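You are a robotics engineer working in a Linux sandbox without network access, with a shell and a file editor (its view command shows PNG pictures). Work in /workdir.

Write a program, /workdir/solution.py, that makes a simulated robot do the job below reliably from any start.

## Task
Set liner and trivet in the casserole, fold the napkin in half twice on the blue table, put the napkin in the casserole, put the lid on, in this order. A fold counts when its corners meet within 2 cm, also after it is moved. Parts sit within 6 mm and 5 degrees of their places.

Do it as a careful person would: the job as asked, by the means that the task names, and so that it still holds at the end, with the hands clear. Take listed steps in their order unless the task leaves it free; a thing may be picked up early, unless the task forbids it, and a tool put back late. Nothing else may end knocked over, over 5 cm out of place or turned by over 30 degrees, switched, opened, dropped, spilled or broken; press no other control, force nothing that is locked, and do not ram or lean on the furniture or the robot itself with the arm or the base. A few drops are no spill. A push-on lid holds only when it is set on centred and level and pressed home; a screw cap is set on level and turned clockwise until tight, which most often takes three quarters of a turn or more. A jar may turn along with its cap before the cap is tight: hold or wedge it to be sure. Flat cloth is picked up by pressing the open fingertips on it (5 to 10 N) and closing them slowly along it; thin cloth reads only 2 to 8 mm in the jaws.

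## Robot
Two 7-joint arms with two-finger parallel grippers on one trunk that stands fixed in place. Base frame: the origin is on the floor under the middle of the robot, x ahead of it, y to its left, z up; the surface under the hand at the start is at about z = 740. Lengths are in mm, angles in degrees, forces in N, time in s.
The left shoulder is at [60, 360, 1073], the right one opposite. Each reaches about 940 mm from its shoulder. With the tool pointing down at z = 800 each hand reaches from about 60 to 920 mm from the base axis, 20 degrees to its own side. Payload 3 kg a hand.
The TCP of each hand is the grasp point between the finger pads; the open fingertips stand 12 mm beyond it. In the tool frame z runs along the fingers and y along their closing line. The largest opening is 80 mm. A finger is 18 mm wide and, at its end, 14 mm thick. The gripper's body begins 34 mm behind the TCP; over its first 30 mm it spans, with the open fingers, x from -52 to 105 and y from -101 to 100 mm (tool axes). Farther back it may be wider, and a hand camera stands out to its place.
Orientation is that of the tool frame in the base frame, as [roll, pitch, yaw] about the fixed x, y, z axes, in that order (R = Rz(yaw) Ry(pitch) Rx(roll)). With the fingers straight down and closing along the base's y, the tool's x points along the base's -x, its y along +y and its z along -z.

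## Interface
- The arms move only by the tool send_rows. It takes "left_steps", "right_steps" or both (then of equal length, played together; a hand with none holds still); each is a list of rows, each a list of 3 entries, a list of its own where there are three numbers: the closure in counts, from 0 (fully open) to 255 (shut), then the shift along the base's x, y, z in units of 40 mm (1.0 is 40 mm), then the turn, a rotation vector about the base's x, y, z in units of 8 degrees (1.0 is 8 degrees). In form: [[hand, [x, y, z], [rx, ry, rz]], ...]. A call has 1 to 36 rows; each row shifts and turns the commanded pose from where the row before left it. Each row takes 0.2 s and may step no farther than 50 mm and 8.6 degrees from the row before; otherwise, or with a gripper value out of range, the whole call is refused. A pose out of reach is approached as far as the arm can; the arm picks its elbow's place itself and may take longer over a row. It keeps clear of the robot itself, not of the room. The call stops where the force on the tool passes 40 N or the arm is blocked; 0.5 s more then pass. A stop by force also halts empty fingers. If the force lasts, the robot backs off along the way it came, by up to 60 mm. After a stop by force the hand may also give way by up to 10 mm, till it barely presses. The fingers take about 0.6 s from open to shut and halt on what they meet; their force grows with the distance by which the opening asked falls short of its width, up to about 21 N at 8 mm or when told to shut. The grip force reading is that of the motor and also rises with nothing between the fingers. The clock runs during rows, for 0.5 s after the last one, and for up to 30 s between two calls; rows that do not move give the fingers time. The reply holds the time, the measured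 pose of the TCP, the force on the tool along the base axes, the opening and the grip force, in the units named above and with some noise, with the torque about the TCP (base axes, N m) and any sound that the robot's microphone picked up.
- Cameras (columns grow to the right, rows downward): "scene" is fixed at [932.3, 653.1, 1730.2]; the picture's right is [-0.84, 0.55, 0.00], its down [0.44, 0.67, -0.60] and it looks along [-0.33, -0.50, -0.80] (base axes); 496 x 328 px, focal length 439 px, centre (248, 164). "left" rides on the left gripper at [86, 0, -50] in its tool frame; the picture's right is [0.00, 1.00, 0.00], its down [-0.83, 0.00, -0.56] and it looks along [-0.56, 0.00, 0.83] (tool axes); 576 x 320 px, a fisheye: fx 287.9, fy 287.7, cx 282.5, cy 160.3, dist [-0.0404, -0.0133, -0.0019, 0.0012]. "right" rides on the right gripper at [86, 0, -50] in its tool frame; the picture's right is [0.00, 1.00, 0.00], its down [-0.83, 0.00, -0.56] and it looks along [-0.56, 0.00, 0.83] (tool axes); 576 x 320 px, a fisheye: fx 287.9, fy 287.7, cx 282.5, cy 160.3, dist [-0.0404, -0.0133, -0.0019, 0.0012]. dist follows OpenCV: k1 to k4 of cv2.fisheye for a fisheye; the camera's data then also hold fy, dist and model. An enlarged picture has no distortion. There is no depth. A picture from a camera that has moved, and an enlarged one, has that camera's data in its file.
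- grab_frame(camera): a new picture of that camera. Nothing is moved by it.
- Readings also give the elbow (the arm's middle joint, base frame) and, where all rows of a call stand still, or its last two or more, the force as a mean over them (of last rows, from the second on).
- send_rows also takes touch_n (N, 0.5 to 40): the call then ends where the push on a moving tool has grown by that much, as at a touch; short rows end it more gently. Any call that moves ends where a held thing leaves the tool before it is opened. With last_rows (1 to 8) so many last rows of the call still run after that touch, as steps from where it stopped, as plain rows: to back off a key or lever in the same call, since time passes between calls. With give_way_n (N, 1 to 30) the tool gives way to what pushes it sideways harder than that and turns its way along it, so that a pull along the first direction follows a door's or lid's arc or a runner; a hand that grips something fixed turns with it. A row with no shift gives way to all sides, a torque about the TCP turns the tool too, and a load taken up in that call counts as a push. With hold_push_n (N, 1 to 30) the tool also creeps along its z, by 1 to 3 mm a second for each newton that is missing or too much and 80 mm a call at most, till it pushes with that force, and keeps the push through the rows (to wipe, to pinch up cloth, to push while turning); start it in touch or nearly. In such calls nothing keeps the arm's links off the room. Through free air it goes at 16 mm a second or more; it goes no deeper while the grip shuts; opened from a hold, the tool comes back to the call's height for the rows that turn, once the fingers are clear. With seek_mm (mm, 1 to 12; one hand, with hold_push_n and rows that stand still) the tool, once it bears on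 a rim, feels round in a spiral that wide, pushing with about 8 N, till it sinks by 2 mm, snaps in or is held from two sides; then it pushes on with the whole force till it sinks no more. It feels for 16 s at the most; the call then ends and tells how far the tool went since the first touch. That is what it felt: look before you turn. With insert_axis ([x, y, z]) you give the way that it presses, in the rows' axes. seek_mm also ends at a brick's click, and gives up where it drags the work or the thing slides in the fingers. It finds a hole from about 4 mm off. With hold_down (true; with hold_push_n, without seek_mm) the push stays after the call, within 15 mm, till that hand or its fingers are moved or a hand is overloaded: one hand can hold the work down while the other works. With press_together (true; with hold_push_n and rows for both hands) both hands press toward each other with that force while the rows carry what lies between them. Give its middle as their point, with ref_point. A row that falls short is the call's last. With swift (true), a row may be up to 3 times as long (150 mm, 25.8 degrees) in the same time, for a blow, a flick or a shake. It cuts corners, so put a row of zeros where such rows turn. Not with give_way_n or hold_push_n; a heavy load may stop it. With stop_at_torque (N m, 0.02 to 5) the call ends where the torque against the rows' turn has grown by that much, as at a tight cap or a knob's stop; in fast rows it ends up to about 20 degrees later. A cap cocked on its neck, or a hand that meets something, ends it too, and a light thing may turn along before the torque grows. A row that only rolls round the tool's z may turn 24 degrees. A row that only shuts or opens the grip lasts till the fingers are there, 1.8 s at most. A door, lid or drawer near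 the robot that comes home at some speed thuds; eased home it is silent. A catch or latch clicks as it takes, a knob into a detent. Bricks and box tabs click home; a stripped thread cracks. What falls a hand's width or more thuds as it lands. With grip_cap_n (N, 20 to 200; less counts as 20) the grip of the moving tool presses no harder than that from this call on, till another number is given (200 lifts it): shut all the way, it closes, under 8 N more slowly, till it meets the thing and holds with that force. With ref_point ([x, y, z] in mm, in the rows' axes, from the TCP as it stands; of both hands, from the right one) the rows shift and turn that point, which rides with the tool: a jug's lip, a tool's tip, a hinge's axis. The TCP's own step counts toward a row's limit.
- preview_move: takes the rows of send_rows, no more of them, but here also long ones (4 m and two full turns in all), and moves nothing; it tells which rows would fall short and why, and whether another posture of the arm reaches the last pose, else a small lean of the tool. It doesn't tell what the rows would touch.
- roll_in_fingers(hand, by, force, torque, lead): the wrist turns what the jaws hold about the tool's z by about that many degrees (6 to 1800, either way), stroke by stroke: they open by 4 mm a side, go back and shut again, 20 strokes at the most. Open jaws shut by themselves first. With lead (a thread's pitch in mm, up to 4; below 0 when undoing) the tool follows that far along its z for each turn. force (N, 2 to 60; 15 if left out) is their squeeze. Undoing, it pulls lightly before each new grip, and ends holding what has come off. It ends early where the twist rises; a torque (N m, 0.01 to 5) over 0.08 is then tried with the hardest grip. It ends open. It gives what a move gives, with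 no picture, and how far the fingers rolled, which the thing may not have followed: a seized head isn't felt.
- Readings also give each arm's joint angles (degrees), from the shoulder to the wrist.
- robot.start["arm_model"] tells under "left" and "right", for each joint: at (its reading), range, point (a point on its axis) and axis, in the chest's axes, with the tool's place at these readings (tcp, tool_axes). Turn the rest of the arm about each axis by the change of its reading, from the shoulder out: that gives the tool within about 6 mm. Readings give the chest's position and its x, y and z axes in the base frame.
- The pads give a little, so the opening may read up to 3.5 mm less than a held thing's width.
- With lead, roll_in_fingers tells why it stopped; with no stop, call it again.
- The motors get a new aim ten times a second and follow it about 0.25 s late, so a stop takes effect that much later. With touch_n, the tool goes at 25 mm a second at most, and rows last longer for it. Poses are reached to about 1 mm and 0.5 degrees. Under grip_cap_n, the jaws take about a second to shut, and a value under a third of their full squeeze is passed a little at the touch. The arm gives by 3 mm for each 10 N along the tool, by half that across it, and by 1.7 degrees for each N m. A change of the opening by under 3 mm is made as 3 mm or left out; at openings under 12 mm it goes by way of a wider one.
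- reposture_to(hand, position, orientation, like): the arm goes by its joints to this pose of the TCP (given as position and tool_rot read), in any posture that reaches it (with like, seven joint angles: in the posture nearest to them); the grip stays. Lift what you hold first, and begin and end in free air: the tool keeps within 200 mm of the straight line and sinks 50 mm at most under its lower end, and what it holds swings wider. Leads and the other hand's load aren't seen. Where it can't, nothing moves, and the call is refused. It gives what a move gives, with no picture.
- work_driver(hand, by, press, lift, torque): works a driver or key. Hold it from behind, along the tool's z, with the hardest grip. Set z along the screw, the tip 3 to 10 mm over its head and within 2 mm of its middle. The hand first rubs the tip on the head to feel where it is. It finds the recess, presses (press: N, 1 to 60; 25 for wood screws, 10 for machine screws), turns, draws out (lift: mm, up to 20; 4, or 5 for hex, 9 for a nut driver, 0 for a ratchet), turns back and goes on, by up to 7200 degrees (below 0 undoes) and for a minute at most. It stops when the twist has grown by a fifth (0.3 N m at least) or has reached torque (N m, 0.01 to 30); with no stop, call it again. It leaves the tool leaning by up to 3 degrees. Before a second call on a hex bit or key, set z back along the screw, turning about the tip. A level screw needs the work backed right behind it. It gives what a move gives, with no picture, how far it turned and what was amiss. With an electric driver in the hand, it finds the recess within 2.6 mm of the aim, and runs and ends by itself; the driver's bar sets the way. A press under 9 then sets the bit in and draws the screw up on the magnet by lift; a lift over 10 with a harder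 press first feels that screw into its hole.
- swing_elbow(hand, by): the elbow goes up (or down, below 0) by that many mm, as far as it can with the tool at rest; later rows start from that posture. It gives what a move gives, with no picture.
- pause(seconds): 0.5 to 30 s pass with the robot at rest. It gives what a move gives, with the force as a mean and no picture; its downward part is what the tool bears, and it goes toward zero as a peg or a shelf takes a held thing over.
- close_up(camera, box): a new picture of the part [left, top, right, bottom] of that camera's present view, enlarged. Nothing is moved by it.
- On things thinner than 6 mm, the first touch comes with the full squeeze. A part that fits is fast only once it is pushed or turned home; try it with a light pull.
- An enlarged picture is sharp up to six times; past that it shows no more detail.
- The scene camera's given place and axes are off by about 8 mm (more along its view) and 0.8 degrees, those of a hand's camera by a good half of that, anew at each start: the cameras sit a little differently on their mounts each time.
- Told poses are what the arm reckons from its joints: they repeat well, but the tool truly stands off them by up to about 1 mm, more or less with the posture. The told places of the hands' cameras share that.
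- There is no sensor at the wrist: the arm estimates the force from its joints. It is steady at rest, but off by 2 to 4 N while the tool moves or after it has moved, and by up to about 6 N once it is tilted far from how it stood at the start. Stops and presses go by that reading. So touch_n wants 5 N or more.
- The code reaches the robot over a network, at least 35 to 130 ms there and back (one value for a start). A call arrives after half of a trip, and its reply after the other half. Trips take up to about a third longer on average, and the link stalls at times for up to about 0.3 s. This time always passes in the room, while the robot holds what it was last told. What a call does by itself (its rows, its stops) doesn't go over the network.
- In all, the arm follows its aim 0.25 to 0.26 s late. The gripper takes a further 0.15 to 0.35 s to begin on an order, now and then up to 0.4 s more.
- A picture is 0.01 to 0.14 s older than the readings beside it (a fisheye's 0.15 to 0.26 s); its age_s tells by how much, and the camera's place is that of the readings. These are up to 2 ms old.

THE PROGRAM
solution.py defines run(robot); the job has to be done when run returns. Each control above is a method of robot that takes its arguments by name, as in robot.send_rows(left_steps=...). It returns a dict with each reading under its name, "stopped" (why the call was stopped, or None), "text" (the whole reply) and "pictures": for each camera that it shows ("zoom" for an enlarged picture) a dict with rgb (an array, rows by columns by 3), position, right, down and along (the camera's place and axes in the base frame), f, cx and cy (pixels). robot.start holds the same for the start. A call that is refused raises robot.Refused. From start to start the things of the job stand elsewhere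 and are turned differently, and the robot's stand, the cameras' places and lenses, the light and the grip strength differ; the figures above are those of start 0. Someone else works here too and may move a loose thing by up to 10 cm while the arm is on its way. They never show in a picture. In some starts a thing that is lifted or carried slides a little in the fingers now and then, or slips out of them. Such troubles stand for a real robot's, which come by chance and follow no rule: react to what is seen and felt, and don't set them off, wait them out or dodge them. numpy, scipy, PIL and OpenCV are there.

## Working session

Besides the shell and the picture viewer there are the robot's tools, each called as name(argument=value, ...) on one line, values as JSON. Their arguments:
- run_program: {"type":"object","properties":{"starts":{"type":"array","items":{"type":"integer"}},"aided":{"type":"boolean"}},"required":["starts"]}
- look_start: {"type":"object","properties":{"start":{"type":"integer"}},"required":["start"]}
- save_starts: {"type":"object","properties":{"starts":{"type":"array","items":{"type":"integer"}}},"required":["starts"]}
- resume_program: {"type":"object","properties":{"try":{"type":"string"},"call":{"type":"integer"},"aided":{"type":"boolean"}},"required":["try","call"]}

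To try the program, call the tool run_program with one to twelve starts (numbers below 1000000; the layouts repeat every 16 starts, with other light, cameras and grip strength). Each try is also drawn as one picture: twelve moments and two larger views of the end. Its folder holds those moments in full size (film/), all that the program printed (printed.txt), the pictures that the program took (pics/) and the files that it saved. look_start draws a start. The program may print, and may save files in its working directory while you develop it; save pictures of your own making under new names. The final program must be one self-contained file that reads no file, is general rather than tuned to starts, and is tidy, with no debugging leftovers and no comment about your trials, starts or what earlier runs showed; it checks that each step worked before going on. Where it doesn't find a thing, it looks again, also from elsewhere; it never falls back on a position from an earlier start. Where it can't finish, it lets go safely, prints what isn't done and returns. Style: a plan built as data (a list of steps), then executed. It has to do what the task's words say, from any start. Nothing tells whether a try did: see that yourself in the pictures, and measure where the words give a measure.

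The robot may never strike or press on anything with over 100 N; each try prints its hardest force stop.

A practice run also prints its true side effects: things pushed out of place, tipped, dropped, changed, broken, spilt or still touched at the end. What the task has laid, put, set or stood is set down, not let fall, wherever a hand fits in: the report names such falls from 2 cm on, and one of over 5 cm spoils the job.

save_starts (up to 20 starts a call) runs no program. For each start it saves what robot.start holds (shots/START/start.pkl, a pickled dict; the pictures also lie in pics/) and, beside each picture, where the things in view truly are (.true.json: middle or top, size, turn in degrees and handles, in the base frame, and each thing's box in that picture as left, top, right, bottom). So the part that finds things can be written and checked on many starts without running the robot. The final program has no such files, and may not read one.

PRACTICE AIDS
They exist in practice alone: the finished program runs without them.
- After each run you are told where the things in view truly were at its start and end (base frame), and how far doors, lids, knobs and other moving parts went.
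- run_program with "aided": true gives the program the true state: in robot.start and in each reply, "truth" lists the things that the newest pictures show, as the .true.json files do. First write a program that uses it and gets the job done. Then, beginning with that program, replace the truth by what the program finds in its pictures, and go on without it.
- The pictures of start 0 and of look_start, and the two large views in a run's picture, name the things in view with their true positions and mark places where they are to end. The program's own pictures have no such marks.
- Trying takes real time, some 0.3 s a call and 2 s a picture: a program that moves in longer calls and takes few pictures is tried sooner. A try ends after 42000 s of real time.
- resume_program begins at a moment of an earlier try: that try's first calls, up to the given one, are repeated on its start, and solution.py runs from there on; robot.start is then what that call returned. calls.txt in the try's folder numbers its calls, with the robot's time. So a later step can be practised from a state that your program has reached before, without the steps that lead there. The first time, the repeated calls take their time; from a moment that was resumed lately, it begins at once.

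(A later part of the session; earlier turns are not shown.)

```bash
cd /workdir/dev; cat src/d_job.py
```

```text
# ---------------------------------------------------------------- rigid parts

def rim_grips(bearing, yaw, tilt, radius, depth):
    """Grips on a rim, given for the left hand, each as (offset from its middle, tool, tool to carry it with)."""
    def grips(hand, centre):
        side = SIDE[hand]
        for angle in (0, 25, -25, 50, -50, 75, -75):
            offset = heading(side * bearing + angle) * radius - UP * depth
            yield offset, tool(side * yaw + angle, 0, side * tilt), tool(side * yaw)
    return grips


def knob_grips(hand, centre):
    """Grips on the lid's knob, with the wrist leaning ever more toward the shoulder."""
    for lean in range(20, 42, 2):
        rot = tool(bearing(centre - shoulder(hand)) - 180 * SIDE[hand], -lean)
        yield UP * 27, rot, rot


# How a part is set in: into what, the height of its rim once it is seated, the rim that shows
# it to be so, the grips to choose from, the jaws' opening before, on and after the part, and how
# far it may still be above its seat when the hand touches down. The liner and the trivet leave no
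# room for a finger beside them, so the outer fingertip comes down on the rim below. The trivet
# hangs tilted for that, with its far side close to the liner's floor.
Setting = namedtuple('Setting', 'part into seat mark grips opening held release drop')
LINER_IN = Setting(LINER, CASSEROLE, TABLE_Z + 62, LINER, rim_grips(180, -90, 0, 108.5, 10), 33, (1, 6), 12, 25)
TRIVET_IN = Setting(TRIVET, LINER, TABLE_Z + 32, TRIVET, rim_grips(90, 0, 12, 102, 2.5), 33, (1, 6), 17, 32)
LID_ON = Setting(LID, LINER, TABLE_Z + 64, KNOB, knob_grips, 70, (33, 42), 70, 7)


class Setter:
    """Picks up a round part and sets it in or on the casserole."""

    def __init__(self, arms, eyes, setting):
        self.arms, self.eyes, self.setting, self.part = arms, eyes, setting, setting.part
        self.hand = self.picked_at = self.in_hand = self.carrying = self.brought_to = None

    def run(self):
        if self.brought_to is not None and self.seated():
            return
        place = self.eyes.locate_rim(self.setting.into)
        self.pick(*self.within_reach())
        try:
            self.lift()
            ring = self.align(place)
            self.brought_to = place
            self.lower(ring)
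        except Trouble:
            self.put_back()
            raise
        self.let_go()
        if not self.seated():
            raise Trouble(f'the {self.part.name} is not seated')

    def holds(self):
        least, most = self.setting.held
        return least < self.arms.width(self.hand) < most

    def expected_ring(self):
        position, rot = self.arms.pose(self.hand)
        return Ring(position + rot @ self.in_hand.centre, rot @ self.in_hand.normal)

    def note_ring(self, ring):
        position, rot = self.arms.pose(self.hand)
        self.in_hand = Ring((ring.centre - position) @ rot, ring.normal @ rot)

    def within_reach(self):
        """The part's place and the first grip on it that the nearer hand can get to."""
        for _ in range(3):
            centre = self.eyes.locate_rim(self.part)
            self.hand = nearer_hand(centre)
            for grip in self.setting.grips(self.hand, centre):
                if reach_left(self.hand, centre + grip[0], grip[1]) > 12:
                    return centre, *grip
            self.draw_near(centre)
        raise Trouble(f'the {self.part.name} is out of reach')

    def draw_near(self, centre):
        """Slides the part toward the shoulder, with the fingertips pressed on its near side."""
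        arms, hand = self.arms, self.hand
        home = bearing(shoulder(hand) - centre)
        ways = [50 * heading(home + angle) for angle in (0, 20, -20, 40, -40, 60, -60)]
        shift = max(ways, key=lambda way: min(apart(centre + way, self.eyes.places[CASSEROLE]), 265))
        spot = centre + unit(shift) * (self.part.radius - 35)
        rot = tool(home + 180 - 180 * SIDE[hand], -20)
        arms.make_way(hand, spot)
        arms.travel(hand, at(spot, CLEAR_Z), rot, 30)
        arms.move(hand, spot + UP * 50)
        if arms.feel_down(hand, centre[2] + 5, 2.5):
            arms.drag(hand, shift, 9)
        arms.raise_to(hand, centre[2] + 70, 10)
        self.eyes.places[self.part] = centre + shift

    def pick(self, centre, offset, rot, carrying):
        self.carrying = carrying
        arms, hand = self.arms, self.hand
        self.picked_at = centre + offset, rot
        arms.make_way(hand, centre)
        arms.travel(hand, at(centre + offset, CLEAR_Z), rot, self.setting.opening)
        arms.move(hand, centre + offset + UP * 55, rot)
        now = find_level_rim(self.eyes.views([hand])[0], self.part, centre, support=0.15)
        if (now is None or apart(now, centre) > 8) and not self.eyes.seen_twice(self.part, centre):
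            raise Trouble(f'the {self.part.name} has been moved')
        arms.feel_down(hand, centre[2] + offset[2])
        if arms.pose(hand)[0][2] > centre[2] + offset[2] + 3:
            raise Trouble(f'the fingers landed on the {self.part.name}')
        arms.grip([hand], 0)
        if not self.holds():
            raise Trouble(f'the fingers missed the {self.part.name}')
        self.note_ring(Ring(centre))

    def lift(self):
        self.arms.raise_to(self.hand, self.picked_at[0][2] + 30, 5)
        self.arms.raise_to(self.hand, CLEAR_Z - 15, 12)

    def bring(self, goal):
        """Moves the hand so that the part's rim comes to goal."""
        (position, rot), ring = self.arms.pose(self.hand), self.expected_ring()
        correction = swing(ring.normal, goal.normal)
        self.arms.move(self.hand, goal.centre + correction @ (position - ring.centre), correction @ rot, 8)

    def align(self, place):
        """Holds the part right over its place, as seen by the other hand."""
        normal = self.carrying @ self.in_hand.normal
        sag = self.part.radius * np.linalg.norm(normal[:2])
        goal = Ring(place + UP * (20 + sag) + normal * self.part.height, normal)
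        self.arms.make_way(self.hand, place)
        if not self.holds():
            raise Trouble(f'the {self.part.name} has slipped out')
        self.arms.move(self.hand, goal.centre - self.carrying @ self.in_hand.centre, self.carrying, 20)
        for _ in range(4):
            views = self.eyes.look_from_side(other(self.hand), (goal.centre + place) / 2)
            foot, _ = match_outline(views[0], CASSEROLE_FOOT, Ring(at(place, TABLE_Z + 5)), 110)
            if apart(foot.centre, place) > 9:
                raise Trouble('the casserole has been moved')
            ring, support = fit_loose_rim(views, self.part, self.expected_ring())
            if support < 0.35 or not self.holds():
                raise Trouble(f'the {self.part.name} is not where the hand should hold it')
            self.note_ring(ring)
            self.bring(goal)
            if np.linalg.norm(ring.centre - goal.centre) < 3 and np.linalg.norm(ring.normal - normal) < 0.025:
                return goal
        raise Trouble(f'the {self.part.name} keeps sliding in the fingers')

    def lower(self, ring):
        seated = self.setting.seat + self.arms.pose(self.hand)[0][2] - ring.centre[2]
        if not self.arms.feel_down(self.hand, seated + self.setting.drop + 6):
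            self.arms.feel_down(self.hand, seated - 10, 1.5)
        if self.holds() and self.expected_ring().centre[2] > self.setting.seat + self.setting.drop:
            raise Trouble(f'the {self.part.name} caught on the way down')

    def let_go(self):
        """Eases off what the fingers have touched, opens them and lifts the hand."""
        arms, hand = self.arms, self.hand
        eased = arms.pose(hand)[0] + UP
        for _ in range(3):
            arms.move(hand, eased, step=4)
            if not arms.grip([hand], self.setting.release):
                break
        arms.raise_to(hand, eased[2] + 30, 8)
        arms.raise_to(hand, CLEAR_Z)

    def put_back(self):
        """Sets the part, if it is still held, down where it was taken from."""
        if self.holds():
            position, rot = self.picked_at
            self.arms.raise_to(self.hand, CLEAR_Z - 15, 10)
            self.arms.move(self.hand, at(position, CLEAR_Z - 15), rot, 20)
            self.arms.feel_down(self.hand, position[2])
            self.let_go()

    def seated(self):
        """Looks whether the part sits level and centred in its seat."""
        eyes, mark, hand = self.eyes, self.setting.mark, nearer_hand(self.brought_to)
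        seat = at(self.brought_to, self.setting.seat + mark.height - self.part.height)
        view = eyes.look_down(hand, seat, 330, -60 * SIDE[hand])
        ring, support = fit_level_rim(view, mark, seat)
        if support < 0.5 or apart(ring.centre, seat) > 5 or (self.part is TRIVET and count_holes(view, seat) < 9):
            return False
        eyes.top[self.part], eyes.places[self.part] = self.setting.seat, at(ring.centre, self.setting.seat)
        eyes.places[CASSEROLE] = at(seat, eyes.top[CASSEROLE])
        return True


# ---------------------------------------------------------------- the napkin

HAND_BODY = np.array([[x, y, -34] for x in (-52, 35) for y in (-101, -50, 0, 50, 101)]
                     + [[x, y, -34] for x in (70, 105) for y in (-45, 0, 45)], float)
TOUCH_Z = CLOTH_Z + FINGERTIP
TRIVET_FLOOR = TRIVET_IN.seat - 15


def rectangle(line, width, behind, ahead):
    return np.array([heading(line) * u + heading(line + 90) * v
                     for u in np.linspace(-width / 2, width / 2, 7) for v in np.linspace(-behind, ahead, 5)])


# A fold pinches up the cloth's middle line with both hands, lifts it till the halves hang side
# by side, and draws it down along the table. A Fold holds the cloth's width and length before
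# it, the hands' place at the pinch, the jaws' openings to try there and the push, the least that
# each hand's jaws read with all layers between them, the hands' way down and the room that the
# cloth takes meanwhile, both about the spot where it comes to lie, and the hands' next place.
Fold = namedtuple('Fold', 'size pinch openings push thickness way step footprint then')
FIRST_PINCH = Pair(0, 0, TOUCH_Z, 90, 170)
SECOND_PINCH = Pair(0, 0, TOUCH_Z, 135, 100, 8)
FIRST_END = Pair(0, 0, TOUCH_Z + 5, 45, 166).shifted(45)
SECOND_END = Pair(0, 0, TOUCH_Z + 12, 100, 98, 8, 22).shifted(45)
FIRST_FOLD = Fold((260, 260), FIRST_PINCH, (38, 42, 35), 8, {'left': 1.2, 'right': 1.2},
                  [FIRST_END.shifted(-155, 120), FIRST_END], 10,
                  rectangle(FIRST_END.line, 262, 112, 66), SECOND_PINCH)
SECOND_FOLD = Fold((130, 260), SECOND_PINCH, (42, 40, 46), 10, {'left': 1.4, 'right': 2.45},
                   [SECOND_END.shifted(-170, 116), SECOND_END.shifted(-50, 18), SECOND_END], 7,
                   rectangle(SECOND_END.line, 134, 128, 100), SECOND_END.shifted(10, tilt=0))
CRUMPLED = 7.2
RIDGE_LIFT = 24.0
SCOOP_TILT = 10.0

# How far a fingertip is slipped under the folded napkin and how high it lifts the crease, try by try.
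SCOOPS = [(15, 11), (19, 15), (12, 8)]


class Folder:
    """Folds the napkin and lays it in the casserole, with both hands."""

    def __init__(self, arms, eyes):
        self.arms, self.eyes = arms, eyes
        self.openings = {fold.size: cycle(fold.openings) for fold in (FIRST_FOLD, SECOND_FOLD)}
        self.scoops = cycle(SCOOPS)
        self.lifted_for = None
        self.stowed_at = None

    def room(self, spots, footprint, poses):
        """For each spot, the least margin that cloth and hands have about it."""
        casserole, lid = self.eyes.places[CASSEROLE], self.eyes.places[LID]
        cloth = spots[:, None] + footprint
        margins = [apart(cloth, casserole).min(1) - CASSEROLE.radius, apart(cloth, lid).min(1) - LID.radius,
                   cloth[..., 0].min(1) - self.eyes.table_edge + 15]
        for hand, (position, rot) in poses:
            body = spots[:, None] + position + HAND_BODY @ rot.T
            margins += [reach_left(hand, spots + position, rot),
                        np.where(body[..., 2] < TABLE_Z + 72, apart(body, casserole) - CASSEROLE.radius, np.inf).min(1),
                        np.where(body[..., 2] < TABLE_Z + 56, apart(body, lid) - 20, np.inf).min(1)]
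        return np.min(margins, axis=0)

    def free_spot(self, fold, near):
        spots = grid(np.array([600.0, 0, 0]), 400, 5).reshape(-1, 3)
        poses = [pose for pair in (*fold.way, fold.then) for pose in pair.poses().items()]
        return spots[np.argmax(np.minimum(self.room(spots, fold.footprint, poses), 35) - 0.03 * apart(spots, near))]

    def with_room(self, pair, height=400):
        """The cloth's outline, after sliding it to where both hands can get at it if need be."""
        for _ in range(3):
            cloth = self.eyes.locate_cloth(pair.line, height)
            footprint = rectangle(cloth.line, cloth.width - 20, cloth.length / 2 - 10, cloth.length / 2 - 10)
            shifts = np.array([heading(cloth.line + 90 * k) * d for d in (0, *range(30, 120, 5)) for k in range(4)])
            room = self.room(at(cloth.centre, 0) + shifts, footprint, pair._replace(line=cloth.line).poses().items())
            shift = shifts[np.argmax(np.minimum(room, 18) - 0.02 * apart(shifts, [0, 0]))]
            if room[0] > 8 or not shift.any():
                return cloth
            self.slide(cloth, shift)
        raise Trouble('there is no room for the hands at the napkin')

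    def slide(self, cloth, shift):
        """Draws the cloth over the table by pressing two fingertips on its leading edge."""
        arms, way, hand = self.arms, unit(shift), nearer_hand(cloth.centre)
        along = abs(way @ heading(cloth.line)) > 0.7
        spot = cloth.centre + way * ((cloth.width if along else cloth.length) / 2 - 30)
        rot = tool(cloth.line - 90 * (not along) - 180 * (hand == 'left' and along))
        arms.make_way(hand, spot)
        arms.travel(hand, at(spot, CLEAR_Z), rot, 80)
        arms.move(hand, at(spot, TOUCH_Z + 5), rot, 12)
        arms.drag(hand, shift, 6)
        arms.raise_to(hand, TOUCH_Z + 45, 10)
        self.eyes.places[NAPKIN] = cloth.centre + shift

    def come_down(self, pair, opening):
        """Brings the hands together high up, and down to pair."""
        wide = pair._replace(gap=260, z=CLEAR_Z, tilt=0)
        closer = pair._replace(gap=max(pair.gap, 150), z=TABLE_Z + 95)
        for hand in sorted(HANDS, key=lambda hand: apart(self.arms.pose(hand)[0], pair)):
            reaches_across = hand != nearer_hand(pair)
            self.arms.travel(hand, *uncramped(hand, *wide.poses()[hand]), opening, 50 * reaches_across)
        self.arms.move_all(closer.poses(), 12)
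        self.arms.move_pair([closer, pair._replace(z=TABLE_Z + 60), pair], 6)

    def extent(self, line):
        """How far the cloth reaches behind, ahead and outside of the right hand's fingers."""
        view, position = self.eyes.views(['right'])[0], self.arms.pose('right')[0]
        return *cloth_ends(view, position, line), cloth_ends(view, position, line - 90)[0]

    def still_there(self, cloth, pair):
        """Whether the cloth lies under the fingers as it was seen from above, or was seen so twice."""
        behind, ahead, outside = self.extent(pair.line)
        margin = (self.arms.pose('right')[0] - cloth.centre) @ heading(pair.line) + cloth.width / 2
        as_seen = abs(behind - ahead) < 9 and abs(behind + ahead - cloth.length) < 30 and abs(outside - margin) < 10
        return as_seen or self.eyes.seen_twice(NAPKIN, cloth.centre)

    def loose_hands(self, fold):
        """The hands that do not hold all layers flat between their jaws."""
        return [hand for hand in HANDS if not fold.thickness[hand] < self.arms.width(hand) < CRUMPLED]

    def pinch(self, pair, fold, opening):
        """Gathers the cloth between the fingertips and lifts the ridge; a bad gather is smoothed out."""
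        arms, lifted = self.arms, pair.shifted(up=RIDGE_LIFT)
        arms.slide_jaws([opening] * 8, hold_push_n=fold.push)
        arms.slide_jaws([*range(opening - 4, 12, -4), 0, 0, 0], hold_push_n=fold.push)
        arms.move_pair([pair, lifted], 4)
        behind, ahead, _ = self.extent(pair.line)
        if self.loose_hands(fold) or abs(behind - ahead) > 14:
            arms.move_pair([lifted, pair.shifted(up=4)], 4)
            arms.slide_jaws([0] * 6, hold_push_n=fold.push)
            arms.slide_jaws(range(14, opening + 6, 4), hold_push_n=fold.push)
            arms.slide_jaws([opening + 4] * 3, UP * 16)
            raise Trouble('the pinch did not gather all layers evenly')

    def carry(self, keys, step):
        """Takes the held cloth through keys; where the arms cannot, they lower it as far as it goes."""
        try:
            self.arms.move_pair(keys, step)
        except Trouble:
            poses = {hand: self.arms.pose(hand) for hand in HANDS}
            low = {hand: (at(position, min(position[2], TOUCH_Z + 12)), rot) for hand, (position, rot) in poses.items()}
            self.arms.follow(self.arms.line_to(low, 5), touch_n=6)
            raise

    def release(self, pair):
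        """Opens the jaws and takes the hands up and away from the crease."""
        self.arms.grip(HANDS, 30)
        off = pair.shifted(15, 40)
        self.arms.move_pair([pair, off])
        self.arms.move_pair([off, off._replace(z=CLEAR_Z, tilt=0, gap=pair.gap + 100)], 25)

    def folded(self, fold):
        return self.eyes.locate_cloth(fold.then.line).measures(130, fold.size[0])

    def fold(self, fold):
        if self.lifted_for is fold and self.folded(fold):
            return
        cloth = self.with_room(fold.pinch)
        if not cloth.measures(*fold.size):
            raise Trouble('the napkin does not lie as it should for this fold')
        spot = self.free_spot(fold, cloth.centre)
        pair = fold.pinch.about(cloth.centre + 3 * heading(cloth.line))._replace(line=cloth.line)
        opening = next(self.openings[fold.size])
        self.come_down(pair.shifted(up=6), opening)
        if not self.still_there(cloth, pair):
            raise Trouble('the napkin has been moved')
        self.pinch(pair, fold, opening)
        self.lifted_for, self.eyes.places[NAPKIN] = fold, at(spot, CLOTH_Z)
        way = [key.about(spot) for key in fold.way]
        held = pair.shifted(up=RIDGE_LIFT, gap=way[0].gap)
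        self.carry([held, held._replace(z=TOUCH_Z + 126), way[0]], 10)
        self.carry(way, fold.step)
        self.release(way[-1])
        if not self.folded(fold):
            raise Trouble('the corners do not meet')

    def scoop(self, cloth):
        """Slips a fingertip of each hand under the second crease and grips it."""
        ahead = heading(cloth.line + 90)
        sine, cosine = np.sin(np.radians(SCOOP_TILT)), np.cos(np.radians(SCOOP_TILT))
        closing, fingers = ahead * cosine - UP * sine, -ahead * sine - UP * cosine
        crease = at(cloth.centre + ahead * cloth.length / 2, CLOTH_Z + 14 * sine)

        def front_tip_at(forward, up, opening):
            position = crease + ahead * forward + UP * up - closing * opening / 2 - fingers * FINGERTIP
            return Pair(*position, cloth.line, SECOND_END.gap, SECOND_END.lean, SCOOP_TILT)

        depth, lift = next(self.scoops)
        before, under, shut = front_tip_at(6, 0, 60), front_tip_at(-depth, lift, 60), front_tip_at(-depth - 8, lift, 4)
        self.come_down(before, 60)
        self.arms.move_pair([before, front_tip_at(-5, 0, 60), under], 3)
        self.arms.slide_jaws([*range(54, 11, -6), 0, 0], np.subtract(shut[:3], under[:3]))
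        self.arms.slide_jaws([0] * 3)
        if self.loose_hands(SECOND_FOLD):
            self.release(shut)
            raise Trouble('the fingers did not get the whole crease')
        return shut

    def bring_over_casserole(self, pair):
        """Carries the napkin to hang over the casserole; gives the hands' place at the trivet's middle."""
        place, high = self.eyes.places[LINER], TRIVET_FLOOR + FINGERTIP + 185
        hanging = pair.shifted(-70, tilt=0, z=high)
        self.carry([pair, pair.shifted(-10, 20), hanging._replace(z=TABLE_Z + 145), hanging], 10)
        for _ in range(3):
            middle = Pair(*place[:2], TRIVET_FLOOR + FINGERTIP, facing(place), pair.gap, pair.lean)
            above = middle.shifted(-68, z=high)
            self.carry([hanging, above], 15)
            now = find_level_rim(self.eyes.views(['right'])[0], LINER, place, support=0.3)
            if now is None or apart(now, place) < 6:
                break
            hanging, place = above, now
        return middle, above

    def lay_in_casserole(self):
        self.eyes.locate_rim(LINER)
        cloth = self.with_room(SECOND_FOLD.then, 300)
        if not cloth.measures(130, 130):
            raise Trouble('the napkin does not lie folded')
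        middle, above = self.bring_over_casserole(self.scoop(cloth))
        end = middle.shifted(48, 24, tilt=15)
        self.carry([above, middle.shifted(-68, 124), end.shifted(-25, 10), end], 7)
        self.stowed_at = middle
        self.eyes.top[NAPKIN] = TRIVET_FLOOR + 8
        self.eyes.places[NAPKIN] = at(middle, self.eyes.top[NAPKIN])
        self.release(end)

    def stow(self):
        if self.stowed_at is None:
            self.lay_in_casserole()
        cloth = self.eyes.locate_cloth(self.stowed_at.line, 330)
        if apart(cloth.centre, self.stowed_at) > 25 or not cloth.measures(130, 130):
            raise Trouble('the napkin does not lie folded in the casserole')


# ---------------------------------------------------------------- the plan

class Job:
    """The actions that the plan's steps name."""

    def __init__(self, robot):
        self.arms = Arms(robot)
        self.eyes = Eyes(self.arms)
        self.folder = Folder(self.arms, self.eyes)
        self.setters = {}

    def find(self, *parts):
        self.eyes.survey(*parts)

    def calibrate(self, hand):
        self.eyes.calibrate(hand)

    def set_in(self, setting):
        self.setters.setdefault(setting.part, Setter(self.arms, self.eyes, setting)).run()

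    def fold(self, fold):
        self.folder.fold(fold)

    def stow(self):
        self.folder.stow()

    def clear_hands(self):
        """Lets go of whatever the fingers are on and lifts both hands clear."""
        shut = [hand for hand in HANDS if self.arms.width(hand) < 25]
        if shut:
            self.arms.grip(shut, 30)
        low = {hand: self.arms.pose(hand) for hand in HANDS if self.arms.pose(hand)[0][2] < CLEAR_Z - 5}
        if low:
            self.arms.follow(self.arms.line_to({h: (at(p, CLEAR_Z), rot) for h, (p, rot) in low.items()}, 12))


Step = namedtuple('Step', 'title action arguments tries')
PLAN = [
    Step('find the things', Job.find, (CASSEROLE, LINER, TRIVET, LID, NAPKIN), 2),
    Step('calibrate the left camera', Job.calibrate, ('left',), 4),
    Step('calibrate the right camera', Job.calibrate, ('right',), 4),
    Step('set the liner in the casserole', Job.set_in, (LINER_IN,), 6),
    Step('set the trivet in the liner', Job.set_in, (TRIVET_IN,), 6),
    Step('fold the napkin in half', Job.fold, (FIRST_FOLD,), 6),
    Step('fold the napkin in half again', Job.fold, (SECOND_FOLD,), 8),
    Step('put the napkin in the casserole', Job.stow, (), 7),
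    Step('put the lid on', Job.set_in, (LID_ON,), 6),
]


def carry_out(job, step):
    for _ in range(step.tries):
        try:
            step.action(job, *step.arguments)
            return True
        except (Trouble, job.arms.robot.Refused) as trouble:
            print(f'{step.title}: {trouble}')
            job.clear_hands()
    return False


def run(robot):
    job = Job(robot)
    for number, step in enumerate(PLAN):
        if not carry_out(job, step):
            print('Not done:', '; '.join(left.title for left in PLAN[number:]))
            break
    else:
        print('Done.')
    for hand in HANDS:
        job.arms.park(hand)
```

```bash
cd /workdir/dev; cat src/b_vision.py src/c_eyes.py
```

```text
# ---------------------------------------------------------------- pictures

TABLE_COLOUR = np.array([0.72, 0.86, 1.0])
CLOTH_Z = TABLE_Z + 2


def colour_gains(rgb):
    """Gains that give the table, the bluest large area of a picture, its usual colour."""
    pixels = cv2.GaussianBlur(rgb, (0, 0), 1.5).reshape(-1, 3).astype(float)
    pixels = pixels[pixels.min(1) > 25]
    warmth = pixels[:, 0] / pixels[:, 2]
    table = np.median(pixels[warmth < np.percentile(warmth, 30)], axis=0)
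    return TABLE_COLOUR / table * table[2]


def mounted(picture, mount):
    """The camera's place and axes, corrected by a shift and a turn in its own axes."""
    told = np.array([picture['right'], picture['down'], picture['along']], float)
    return picture['position'] + mount[:3] @ told, turn(mount[3:], 1) @ told


class View:
    """A hand camera's picture, sorted by colour, that can be read at points of the room."""

    def __init__(self, picture, gains, mount):
        self.picture = picture
        self.eye, self.axes = mounted(picture, mount)
        rgb = cv2.GaussianBlur(picture['rgb'].astype(np.float32), (0, 0), 0.6) * gains
        red, green, blue = np.moveaxis(rgb, -1, 0) + 2
        self.area = {'red': red > 1.4 * green,
                     'yellow': (green - blue > 0.13 * (red + green + blue) + 6) & (red < 1.4 * green),
                     'steel': (red > 0.87 * blue) & (red < 1.25 * green) & (green < 1.25 * blue),
                     'blue': red < 0.82 * blue}
        self.contrast = {'red': red - 1.15 * green, 'steel': rgb.min(-1)}

    def read(self, image, points):
        """The values of image where the points appear in it; NaN for those out of view."""
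        lens = self.picture
        x, y, z = np.moveaxis((points - self.eye) @ self.axes.T, -1, 0)
        side = np.hypot(x, y) + 1e-9
        angle = np.arctan2(side, z)
        bent = angle * np.polyval([*lens['dist'][::-1], 1], angle ** 2) / side
        where = [lens['cy'] + lens['fy'] * bent * y - 0.5, lens['cx'] + lens['f'] * bent * x - 0.5]
        values = ndimage.map_coordinates(image.astype(np.float32), where, order=1, cval=np.nan)
        return np.where(angle < np.radians(62), values, np.nan)


def grid(centre, half, step):
    """A level square of points."""
    span = np.arange(-half, half + step / 2, step)
    return centre + np.stack(np.meshgrid(span, span, 0.0, indexing='ij'), -1)[:, :, 0]


def meet(eye, rays, point, normal=UP):
    """Where rays from eye meet a plane."""
    return eye + rays * ((point - eye) @ normal / (rays @ normal))[..., None]


# ---------------------------------------------------------------- round things

Part = namedtuple('Part', 'name colour radius height')
CASSEROLE = Part('casserole', 'red', 124.0, 56.0)
LINER = Part('liner', 'steel', 116.0, 54.0)
TRIVET = Part('trivet', 'steel', 105.0, 20.0)
LID = Part('lid', 'red', 120.0, 10.0)
NAPKIN = Part('napkin', 'yellow', 130.0, CLOTH_Z - TABLE_Z)
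KNOB = Part('lid', 'steel', 19.5, 46.0)
CASSEROLE_FOOT = Part('casserole', 'red', 118.0, 0.0)
SPOKES = 180


class Ring(namedtuple('Ring', 'centre normal', defaults=[UP])):
    """The pose of a part's rim."""

    @property
    def tilt(self):
        return np.degrees(np.arccos(min(self.normal[2], 1)))

    def spokes(self, count):
        angles = np.linspace(0, 2 * np.pi, count, endpoint=False)
        return np.column_stack([np.cos(angles), np.sin(angles), 0 * angles]) @ swing(UP, self.normal).T


def match_outline(view, part, guess, reach):
    """The ring near guess at which the part's colour ends best, and the share of it that does."""
    step = max(reach / 55, 2)
    centres = grid(guess.centre, reach, step).reshape(-1, 1, 3)
    spokes, area = guess.spokes(36), view.area[part.colour]
    inside = view.read(area, centres + spokes * (part.radius - 1.5 - step / 2))
    outside = centres + spokes * (part.radius + 2 + step / 2)
    beyond = np.fmin(view.read(area, outside), view.read(area, outside - guess.normal * part.height))
    ends = inside * (1 - beyond)
    share = np.nansum(ends, 1) / np.maximum(np.isfinite(ends).sum(1), 20)
    share = ndimage.gaussian_filter(share.reshape(2 * [int(np.sqrt(len(share)))]), 0.5).ravel()
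    best = guess._replace(centre=centres[share.argmax(), 0])
    return match_outline(view, part, best, 3 * step) if step > 2 else (best, share.max())


def rim_rays(view, part, ring, span):
    """Rays to the sharpest edge within span of the ring, wherever there is one."""
    spokes, radii = ring.spokes(SPOKES), part.radius + np.arange(-span - 2, span + 2.1, 0.2)
    profile = view.read(view.contrast[part.colour], ring.centre + spokes[:, None] * radii[:, None])
    drop = np.nan_to_num(-ndimage.gaussian_filter1d(profile, 3, axis=1, order=1)[:, 9:-9] / 0.2)
    peak = drop.argmax(1)
    found = (drop.max(1) > 2) & (peak > 0) & (peak < drop.shape[1] - 1)
    return (ring.centre + spokes * radii[peak + 9, None] - view.eye)[found]


def fit_rim(views, part, ring, spans, level=True):
    """Fits the ring to the rim's edge; also gives the share of the rim that lies on an edge.

    A level ring keeps its height; any other is free to rise and tilt.
    """
    def moved(x):
        _, dx, dy, dz, roll, pitch = np.pad(x, (0, 6 - len(x)))
        return Ring(ring.centre + [dx, dy, dz], turn([roll, pitch, 0], 1) @ ring.normal)

    def misfit(x):
        centre, normal = moved(x)
        radii = [np.linalg.norm(meet(view.eye, r, centre, normal) - centre, axis=1) for view, r in zip(views, rays)]
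        return np.append(np.concatenate(radii) - part.radius - x[0], np.full(3, 0.3 * x[0]))

    for span in spans:
        rays = [rim_rays(view, part, ring, span) for view in views]
        if min(map(len, rays)) < SPOKES / 6:
            return ring, 0.0
        most = np.array([2.5, 12, 12, 12, 8, 8])[:3 if level else 6]
        fit = least_squares(misfit, 0 * most, bounds=(-most, most), loss='cauchy', f_scale=span / 5, xtol=1e-3)
        ring = moved(fit.x)
    rays = [rim_rays(view, part, ring, 5) for view in views]
    return ring, (np.abs(misfit(fit.x[:1])) < 1).sum() / SPOKES / len(views)


def fit_level_rim(view, part, guess):
    """Fits a level rim that is within about 5 mm of the guess, keeping clear of other edges."""
    starts = [guess] + [guess + 2.5 * heading(angle) for angle in range(0, 360, 60)]
    return max((fit_rim([view], part, Ring(start), (3, 2.5)) for start in starts), key=lambda fit: fit[1])


def find_level_rim(view, part, near, support=0.45):
    """The middle of a level rim at the height of near and within 130 mm of it, or None."""
    ring, share = match_outline(view, part, Ring(near), 130)
    ring, seen = fit_level_rim(view, part, ring.centre)
    return ring.centre if share > 0.4 and seen > support else None


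def fit_loose_rim(views, part, guess):
    """Fits a rim that may be some way off the guess in place, height and tilt."""
    shifts = [np.zeros(3)] + [12 * way * sign for way in np.eye(3) for sign in (1, -1)]
    leans = [np.eye(3)] + [turn(heading(angle), 9) for angle in range(0, 360, 90)]
    fits = []
    for lean in leans:
        for shift in shifts:
            start = Ring(guess.centre + shift, lean @ guess.normal)
            fits.append(fit_rim(views, part, start, (9, 6, 4, 2.5), level=False))
            if fits[-1][1] > 0.5:
                return fits[-1]
    return max(fits, key=lambda fit: fit[1])


def count_holes(view, centre):
    """The number of small dark spots around centre: the trivet has them, the liner's floor has none."""
    points = grid(centre, 90, 1)
    grey = np.nan_to_num(view.read(view.contrast['steel'], points))
    spots, _ = ndimage.label((grey < 0.7 * ndimage.grey_closing(grey, 13)) & (apart(points, centre) < 75))
    return np.sum(np.bincount(spots.ravel())[1:] >= 4)


# ---------------------------------------------------------------- cloth

def cloth_area(view, near, reach, step):
    """A level grid, and its largest patch of yellow with the stripes between."""
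    points = grid(near, reach, step)
    yellow = ndimage.binary_opening(view.read(view.area['yellow'], points) > 0.5, np.ones((3, 3)))
    labels, count = ndimage.label(ndimage.maximum_filter(yellow, int(28 / step)))
    if count == 0:
        return points, yellow
    return points, yellow & (labels == np.bincount(labels[yellow]).argmax())


class Cloth(namedtuple('Cloth', 'centre line width length')):
    """A cloth's outline: its width lies along the bearing line, its length at right angles."""

    def measures(self, width, length):
        return abs(self.width - width) < 18 and abs(self.length - length) < 18


def find_cloth(view, near, line):
    """The outline of the cloth, with the axis nearest to line as its own, or None."""
    points, cloth = cloth_area(view, near, 260, 0.8)
    if cloth.sum() * 0.8 ** 2 < 4000:
        return None
    points = points[cloth]
    box = cv2.boxPoints(cv2.minAreaRect(points[:, :2].astype(np.float32)))
    line += (bearing(box[1] - box[0]) - line + 45) % 90 - 45
    corners = []
    for quarter in range(4):
        outward = heading(line + 45 + 90 * quarter)
        out = points @ outward
        corners.append(points[out > out.max() - 1.5].mean(0) + outward * 1.5)
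    a, b, c, d = corners
    width, length = (a + d - b - c) / 2, (a + b - c - d) / 2
    line = bearing(width + turn(UP, -90) @ length)
    return Cloth(np.mean(corners, axis=0), line, np.linalg.norm(width), np.linalg.norm(length))


def cloth_ends(view, position, line):
    """How far the cloth reaches behind and ahead of the fingers at position."""
    ahead, along = np.arange(-175, 175, 0.5), np.arange(-18, 19.0)
    points = at(position, CLOTH_Z + 1) + ahead[:, None, None] * heading(line + 90) + along[:, None] * heading(line)
    reached = ahead[(view.read(view.area['yellow'], points) > 0.5).sum(1) >= 3]
    return np.array([-reached.min(), reached.max()]) if len(reached) else np.zeros(2)


def table_edge(view, near):
    """The x at which the table begins."""
    points = grid(at(near, TABLE_Z), 320, 2)
    labels, _ = ndimage.label(ndimage.binary_opening(view.read(view.area['blue'], points) > 0.5, np.ones((5, 5))))
    table = labels == np.bincount(labels[labels > 0], minlength=1).argmax()
    return points[int(np.percentile(table.argmax(0)[table.any(0)], 20)), 0, 0]


def check_middles(view, near):
    """The middles of the yellow checks of the flat napkin, the largest check first."""
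    points, cloth = cloth_area(view, near, 230, 0.8)
    labels, count = ndimage.label(cloth)
    checks = sorted((points[labels == k + 1] for k in range(count)), key=len, reverse=True)
    return np.array([check.mean(0) for check in checks if len(check) > 100]).reshape(-1, 3)


def fit_mount(views, near):
    """The camera's mount error under which all views put the napkin's checks at the same places.

    Also gives by how much they still disagree.
    """
    seen = [check_middles(view, near) for view in views]
    if min(map(len, seen)) < 12:
        return np.zeros(6), np.inf
    pattern = max(seen, key=len)
    rays = np.full((len(views), len(pattern), 3), np.nan)
    for row, view, middles in zip(rays, views, seen):
        gaps = apart((middles - middles[0])[:, None], pattern - pattern[0])
        close = gaps.min(1) < 8
        row[gaps.argmin(1)[close]] = (middles[close] - view.eye) @ view.axes.T
    usable = np.isfinite(rays[..., 0])

    def scatter(mount):
        cameras = [mounted(view.picture, mount) for view in views]
        places = np.array([meet(eye, row @ axes, near) for row, (eye, axes) in zip(rays, cameras)])
        return (places - np.nanmean(places, 0))[usable][:, :2].ravel()

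    fit = least_squares(scatter, np.zeros(6), loss='soft_l1', f_scale=0.4)
    return fit.x, np.percentile(np.abs(fit.fun), 85)


# ---------------------------------------------------------------- looking

CAMERA = np.array([86.0, 0.0, -50.0])
LOOKING_LEAN = -27.0
SURVEY = [(hand, np.array([x, SIDE[hand] * y, TABLE_Z]))
          for x, y in ((570, 330), (830, 100), (450, 80), (820, 380), (450, 380)) for hand in HANDS]

# Where the left camera aims from the napkin's middle, from what height and with what yaw.
CALIBRATION_VIEWS = [((0, 130, 0), 440, 0), ((0, 0, 0), 350, 0), ((-110, 0, 0), 400, -85),
                     ((0, 130, 0), 440, -170), ((0, 0, 0), 340, -170)]

# Where the left camera stands to look at a part that the other hand holds.
SIDE_VIEWS = [(-100, 280, 260), (130, 250, 300)]


def mirrored(vector, hand):
    """A vector given for the left hand, for either."""
    return np.multiply(vector, [1.0, SIDE[hand], 1.0])


class Eyes:
    """Finds things with the hand cameras and remembers where they were last seen."""

    def __init__(self, arms):
        self.arms = arms
        self.gains = {}
        self.mount = {hand: np.zeros(6) for hand in HANDS}
        self.top = {part: TABLE_Z + part.height for part in (CASSEROLE, LINER, TRIVET, LID, NAPKIN)}
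        self.places = {}
        self.doubted = {}
        self.table_edge = None

    def views(self, hands):
        self.arms.robot.pause(seconds=0.5)
        views = []
        for hand in hands:
            picture = self.arms.robot.grab_frame(camera=hand)['pictures'][hand]
            if hand not in self.gains:
                self.gains[hand] = colour_gains(picture['rgb'])
            views.append(View(picture, self.gains[hand], self.mount[hand]))
        return views

    def look(self, hand, target, offset, yaw):
        """Looks at target from target + offset, or from as near to there as the arm gets."""
        homeward = unit(at(shoulder(hand) - target - offset, 0))
        for pull in range(0, 400, 20):
            eye = target + offset + pull * homeward
            rot = swing(-UP, unit(target - eye)) @ tool(yaw, LOOKING_LEAN)
            position = eye - rot @ CAMERA
            if reach_left(hand, position, rot) > 20:
                break
        self.arms.travel(hand, position, rot, 80)
        return self.views([hand])[0]

    def look_down(self, hand, target, height, yaw=0.0):
        self.arms.make_way(hand, target)
        return self.look(hand, target, UP * height, yaw)

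    def look_from_side(self, hand, target):
        return [self.look(hand, target, mirrored(offset, hand), -90 * SIDE[hand]) for offset in SIDE_VIEWS]

    def survey(self, *parts):
        """Looks over the table from one spot after another till these things are found."""
        best = dict.fromkeys(parts, 0.5)
        for hand, spot in SURVEY:
            view = self.look_down(hand, spot, 450)
            for part in parts:
                near = at(spot, self.top[part])
                if part is NAPKIN:
                    points, cloth = cloth_area(view, near, 440, 3)
                    place, share = points[cloth].sum(0) / max(cloth.sum(), 1), cloth.sum() / 1000
                else:
                    (place, _), share = match_outline(view, part, Ring(near), 440)
                if share > best[part]:
                    best[part], self.places[part] = share, place
            if min(best.values()) > 0.75:
                return
        for part in parts:
            if part not in self.places:
                raise Trouble(f'the {part.name} is not to be seen')

    def locate(self, part, measure):
        """Measures a thing from right above it; looks around if it is not where it was.

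        measure(hand, near) gives the thing's middle, or None, and what else it found.
        """
        for _ in range(4):
            if part not in self.places:
                self.survey(part)
            near = self.places.pop(part)
            centre, found = measure(nearer_hand(near), near)
            if centre is not None:
                self.places[part] = centre
                if apart(centre, near) < 30:
                    return found
        raise Trouble(f'the {part.name} is not to be found')

    def locate_rim(self, part):
        def measure(hand, near):
            centre = find_level_rim(self.look_down(hand, near, 330, -60 * SIDE[hand]), part, near)
            return centre, centre
        return self.locate(part, measure)

    def locate_cloth(self, line, height=400):
        def measure(hand, near):
            view = self.look_down(hand, near, height, line - 180 * (hand == 'left'))
            if self.table_edge is None:
                self.table_edge = table_edge(view, near)
            cloth = find_cloth(view, near, line)
            return cloth and cloth.centre, cloth
        return self.locate(NAPKIN, measure)

    def seen_twice(self, part, centre):
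        """Notes a place that a close look did not bear out; tells whether it was the same last time."""
        last, self.doubted[part] = self.doubted.get(part), centre
        return last is not None and apart(last, centre) < 3

    def calibrate(self, hand):
        """Finds how the hand's camera really sits from several views of the flat napkin."""
        near = self.locate_cloth(90).centre
        views = [self.look_down(hand, near + mirrored(aim, hand), height, yaw * SIDE[hand])
                 for aim, height, yaw in CALIBRATION_VIEWS]
        mount, scatter = fit_mount(views, near)
        if scatter > 0.9:
            raise Trouble(f'the views of the {hand} camera disagree')
        self.mount[hand] = mount
```

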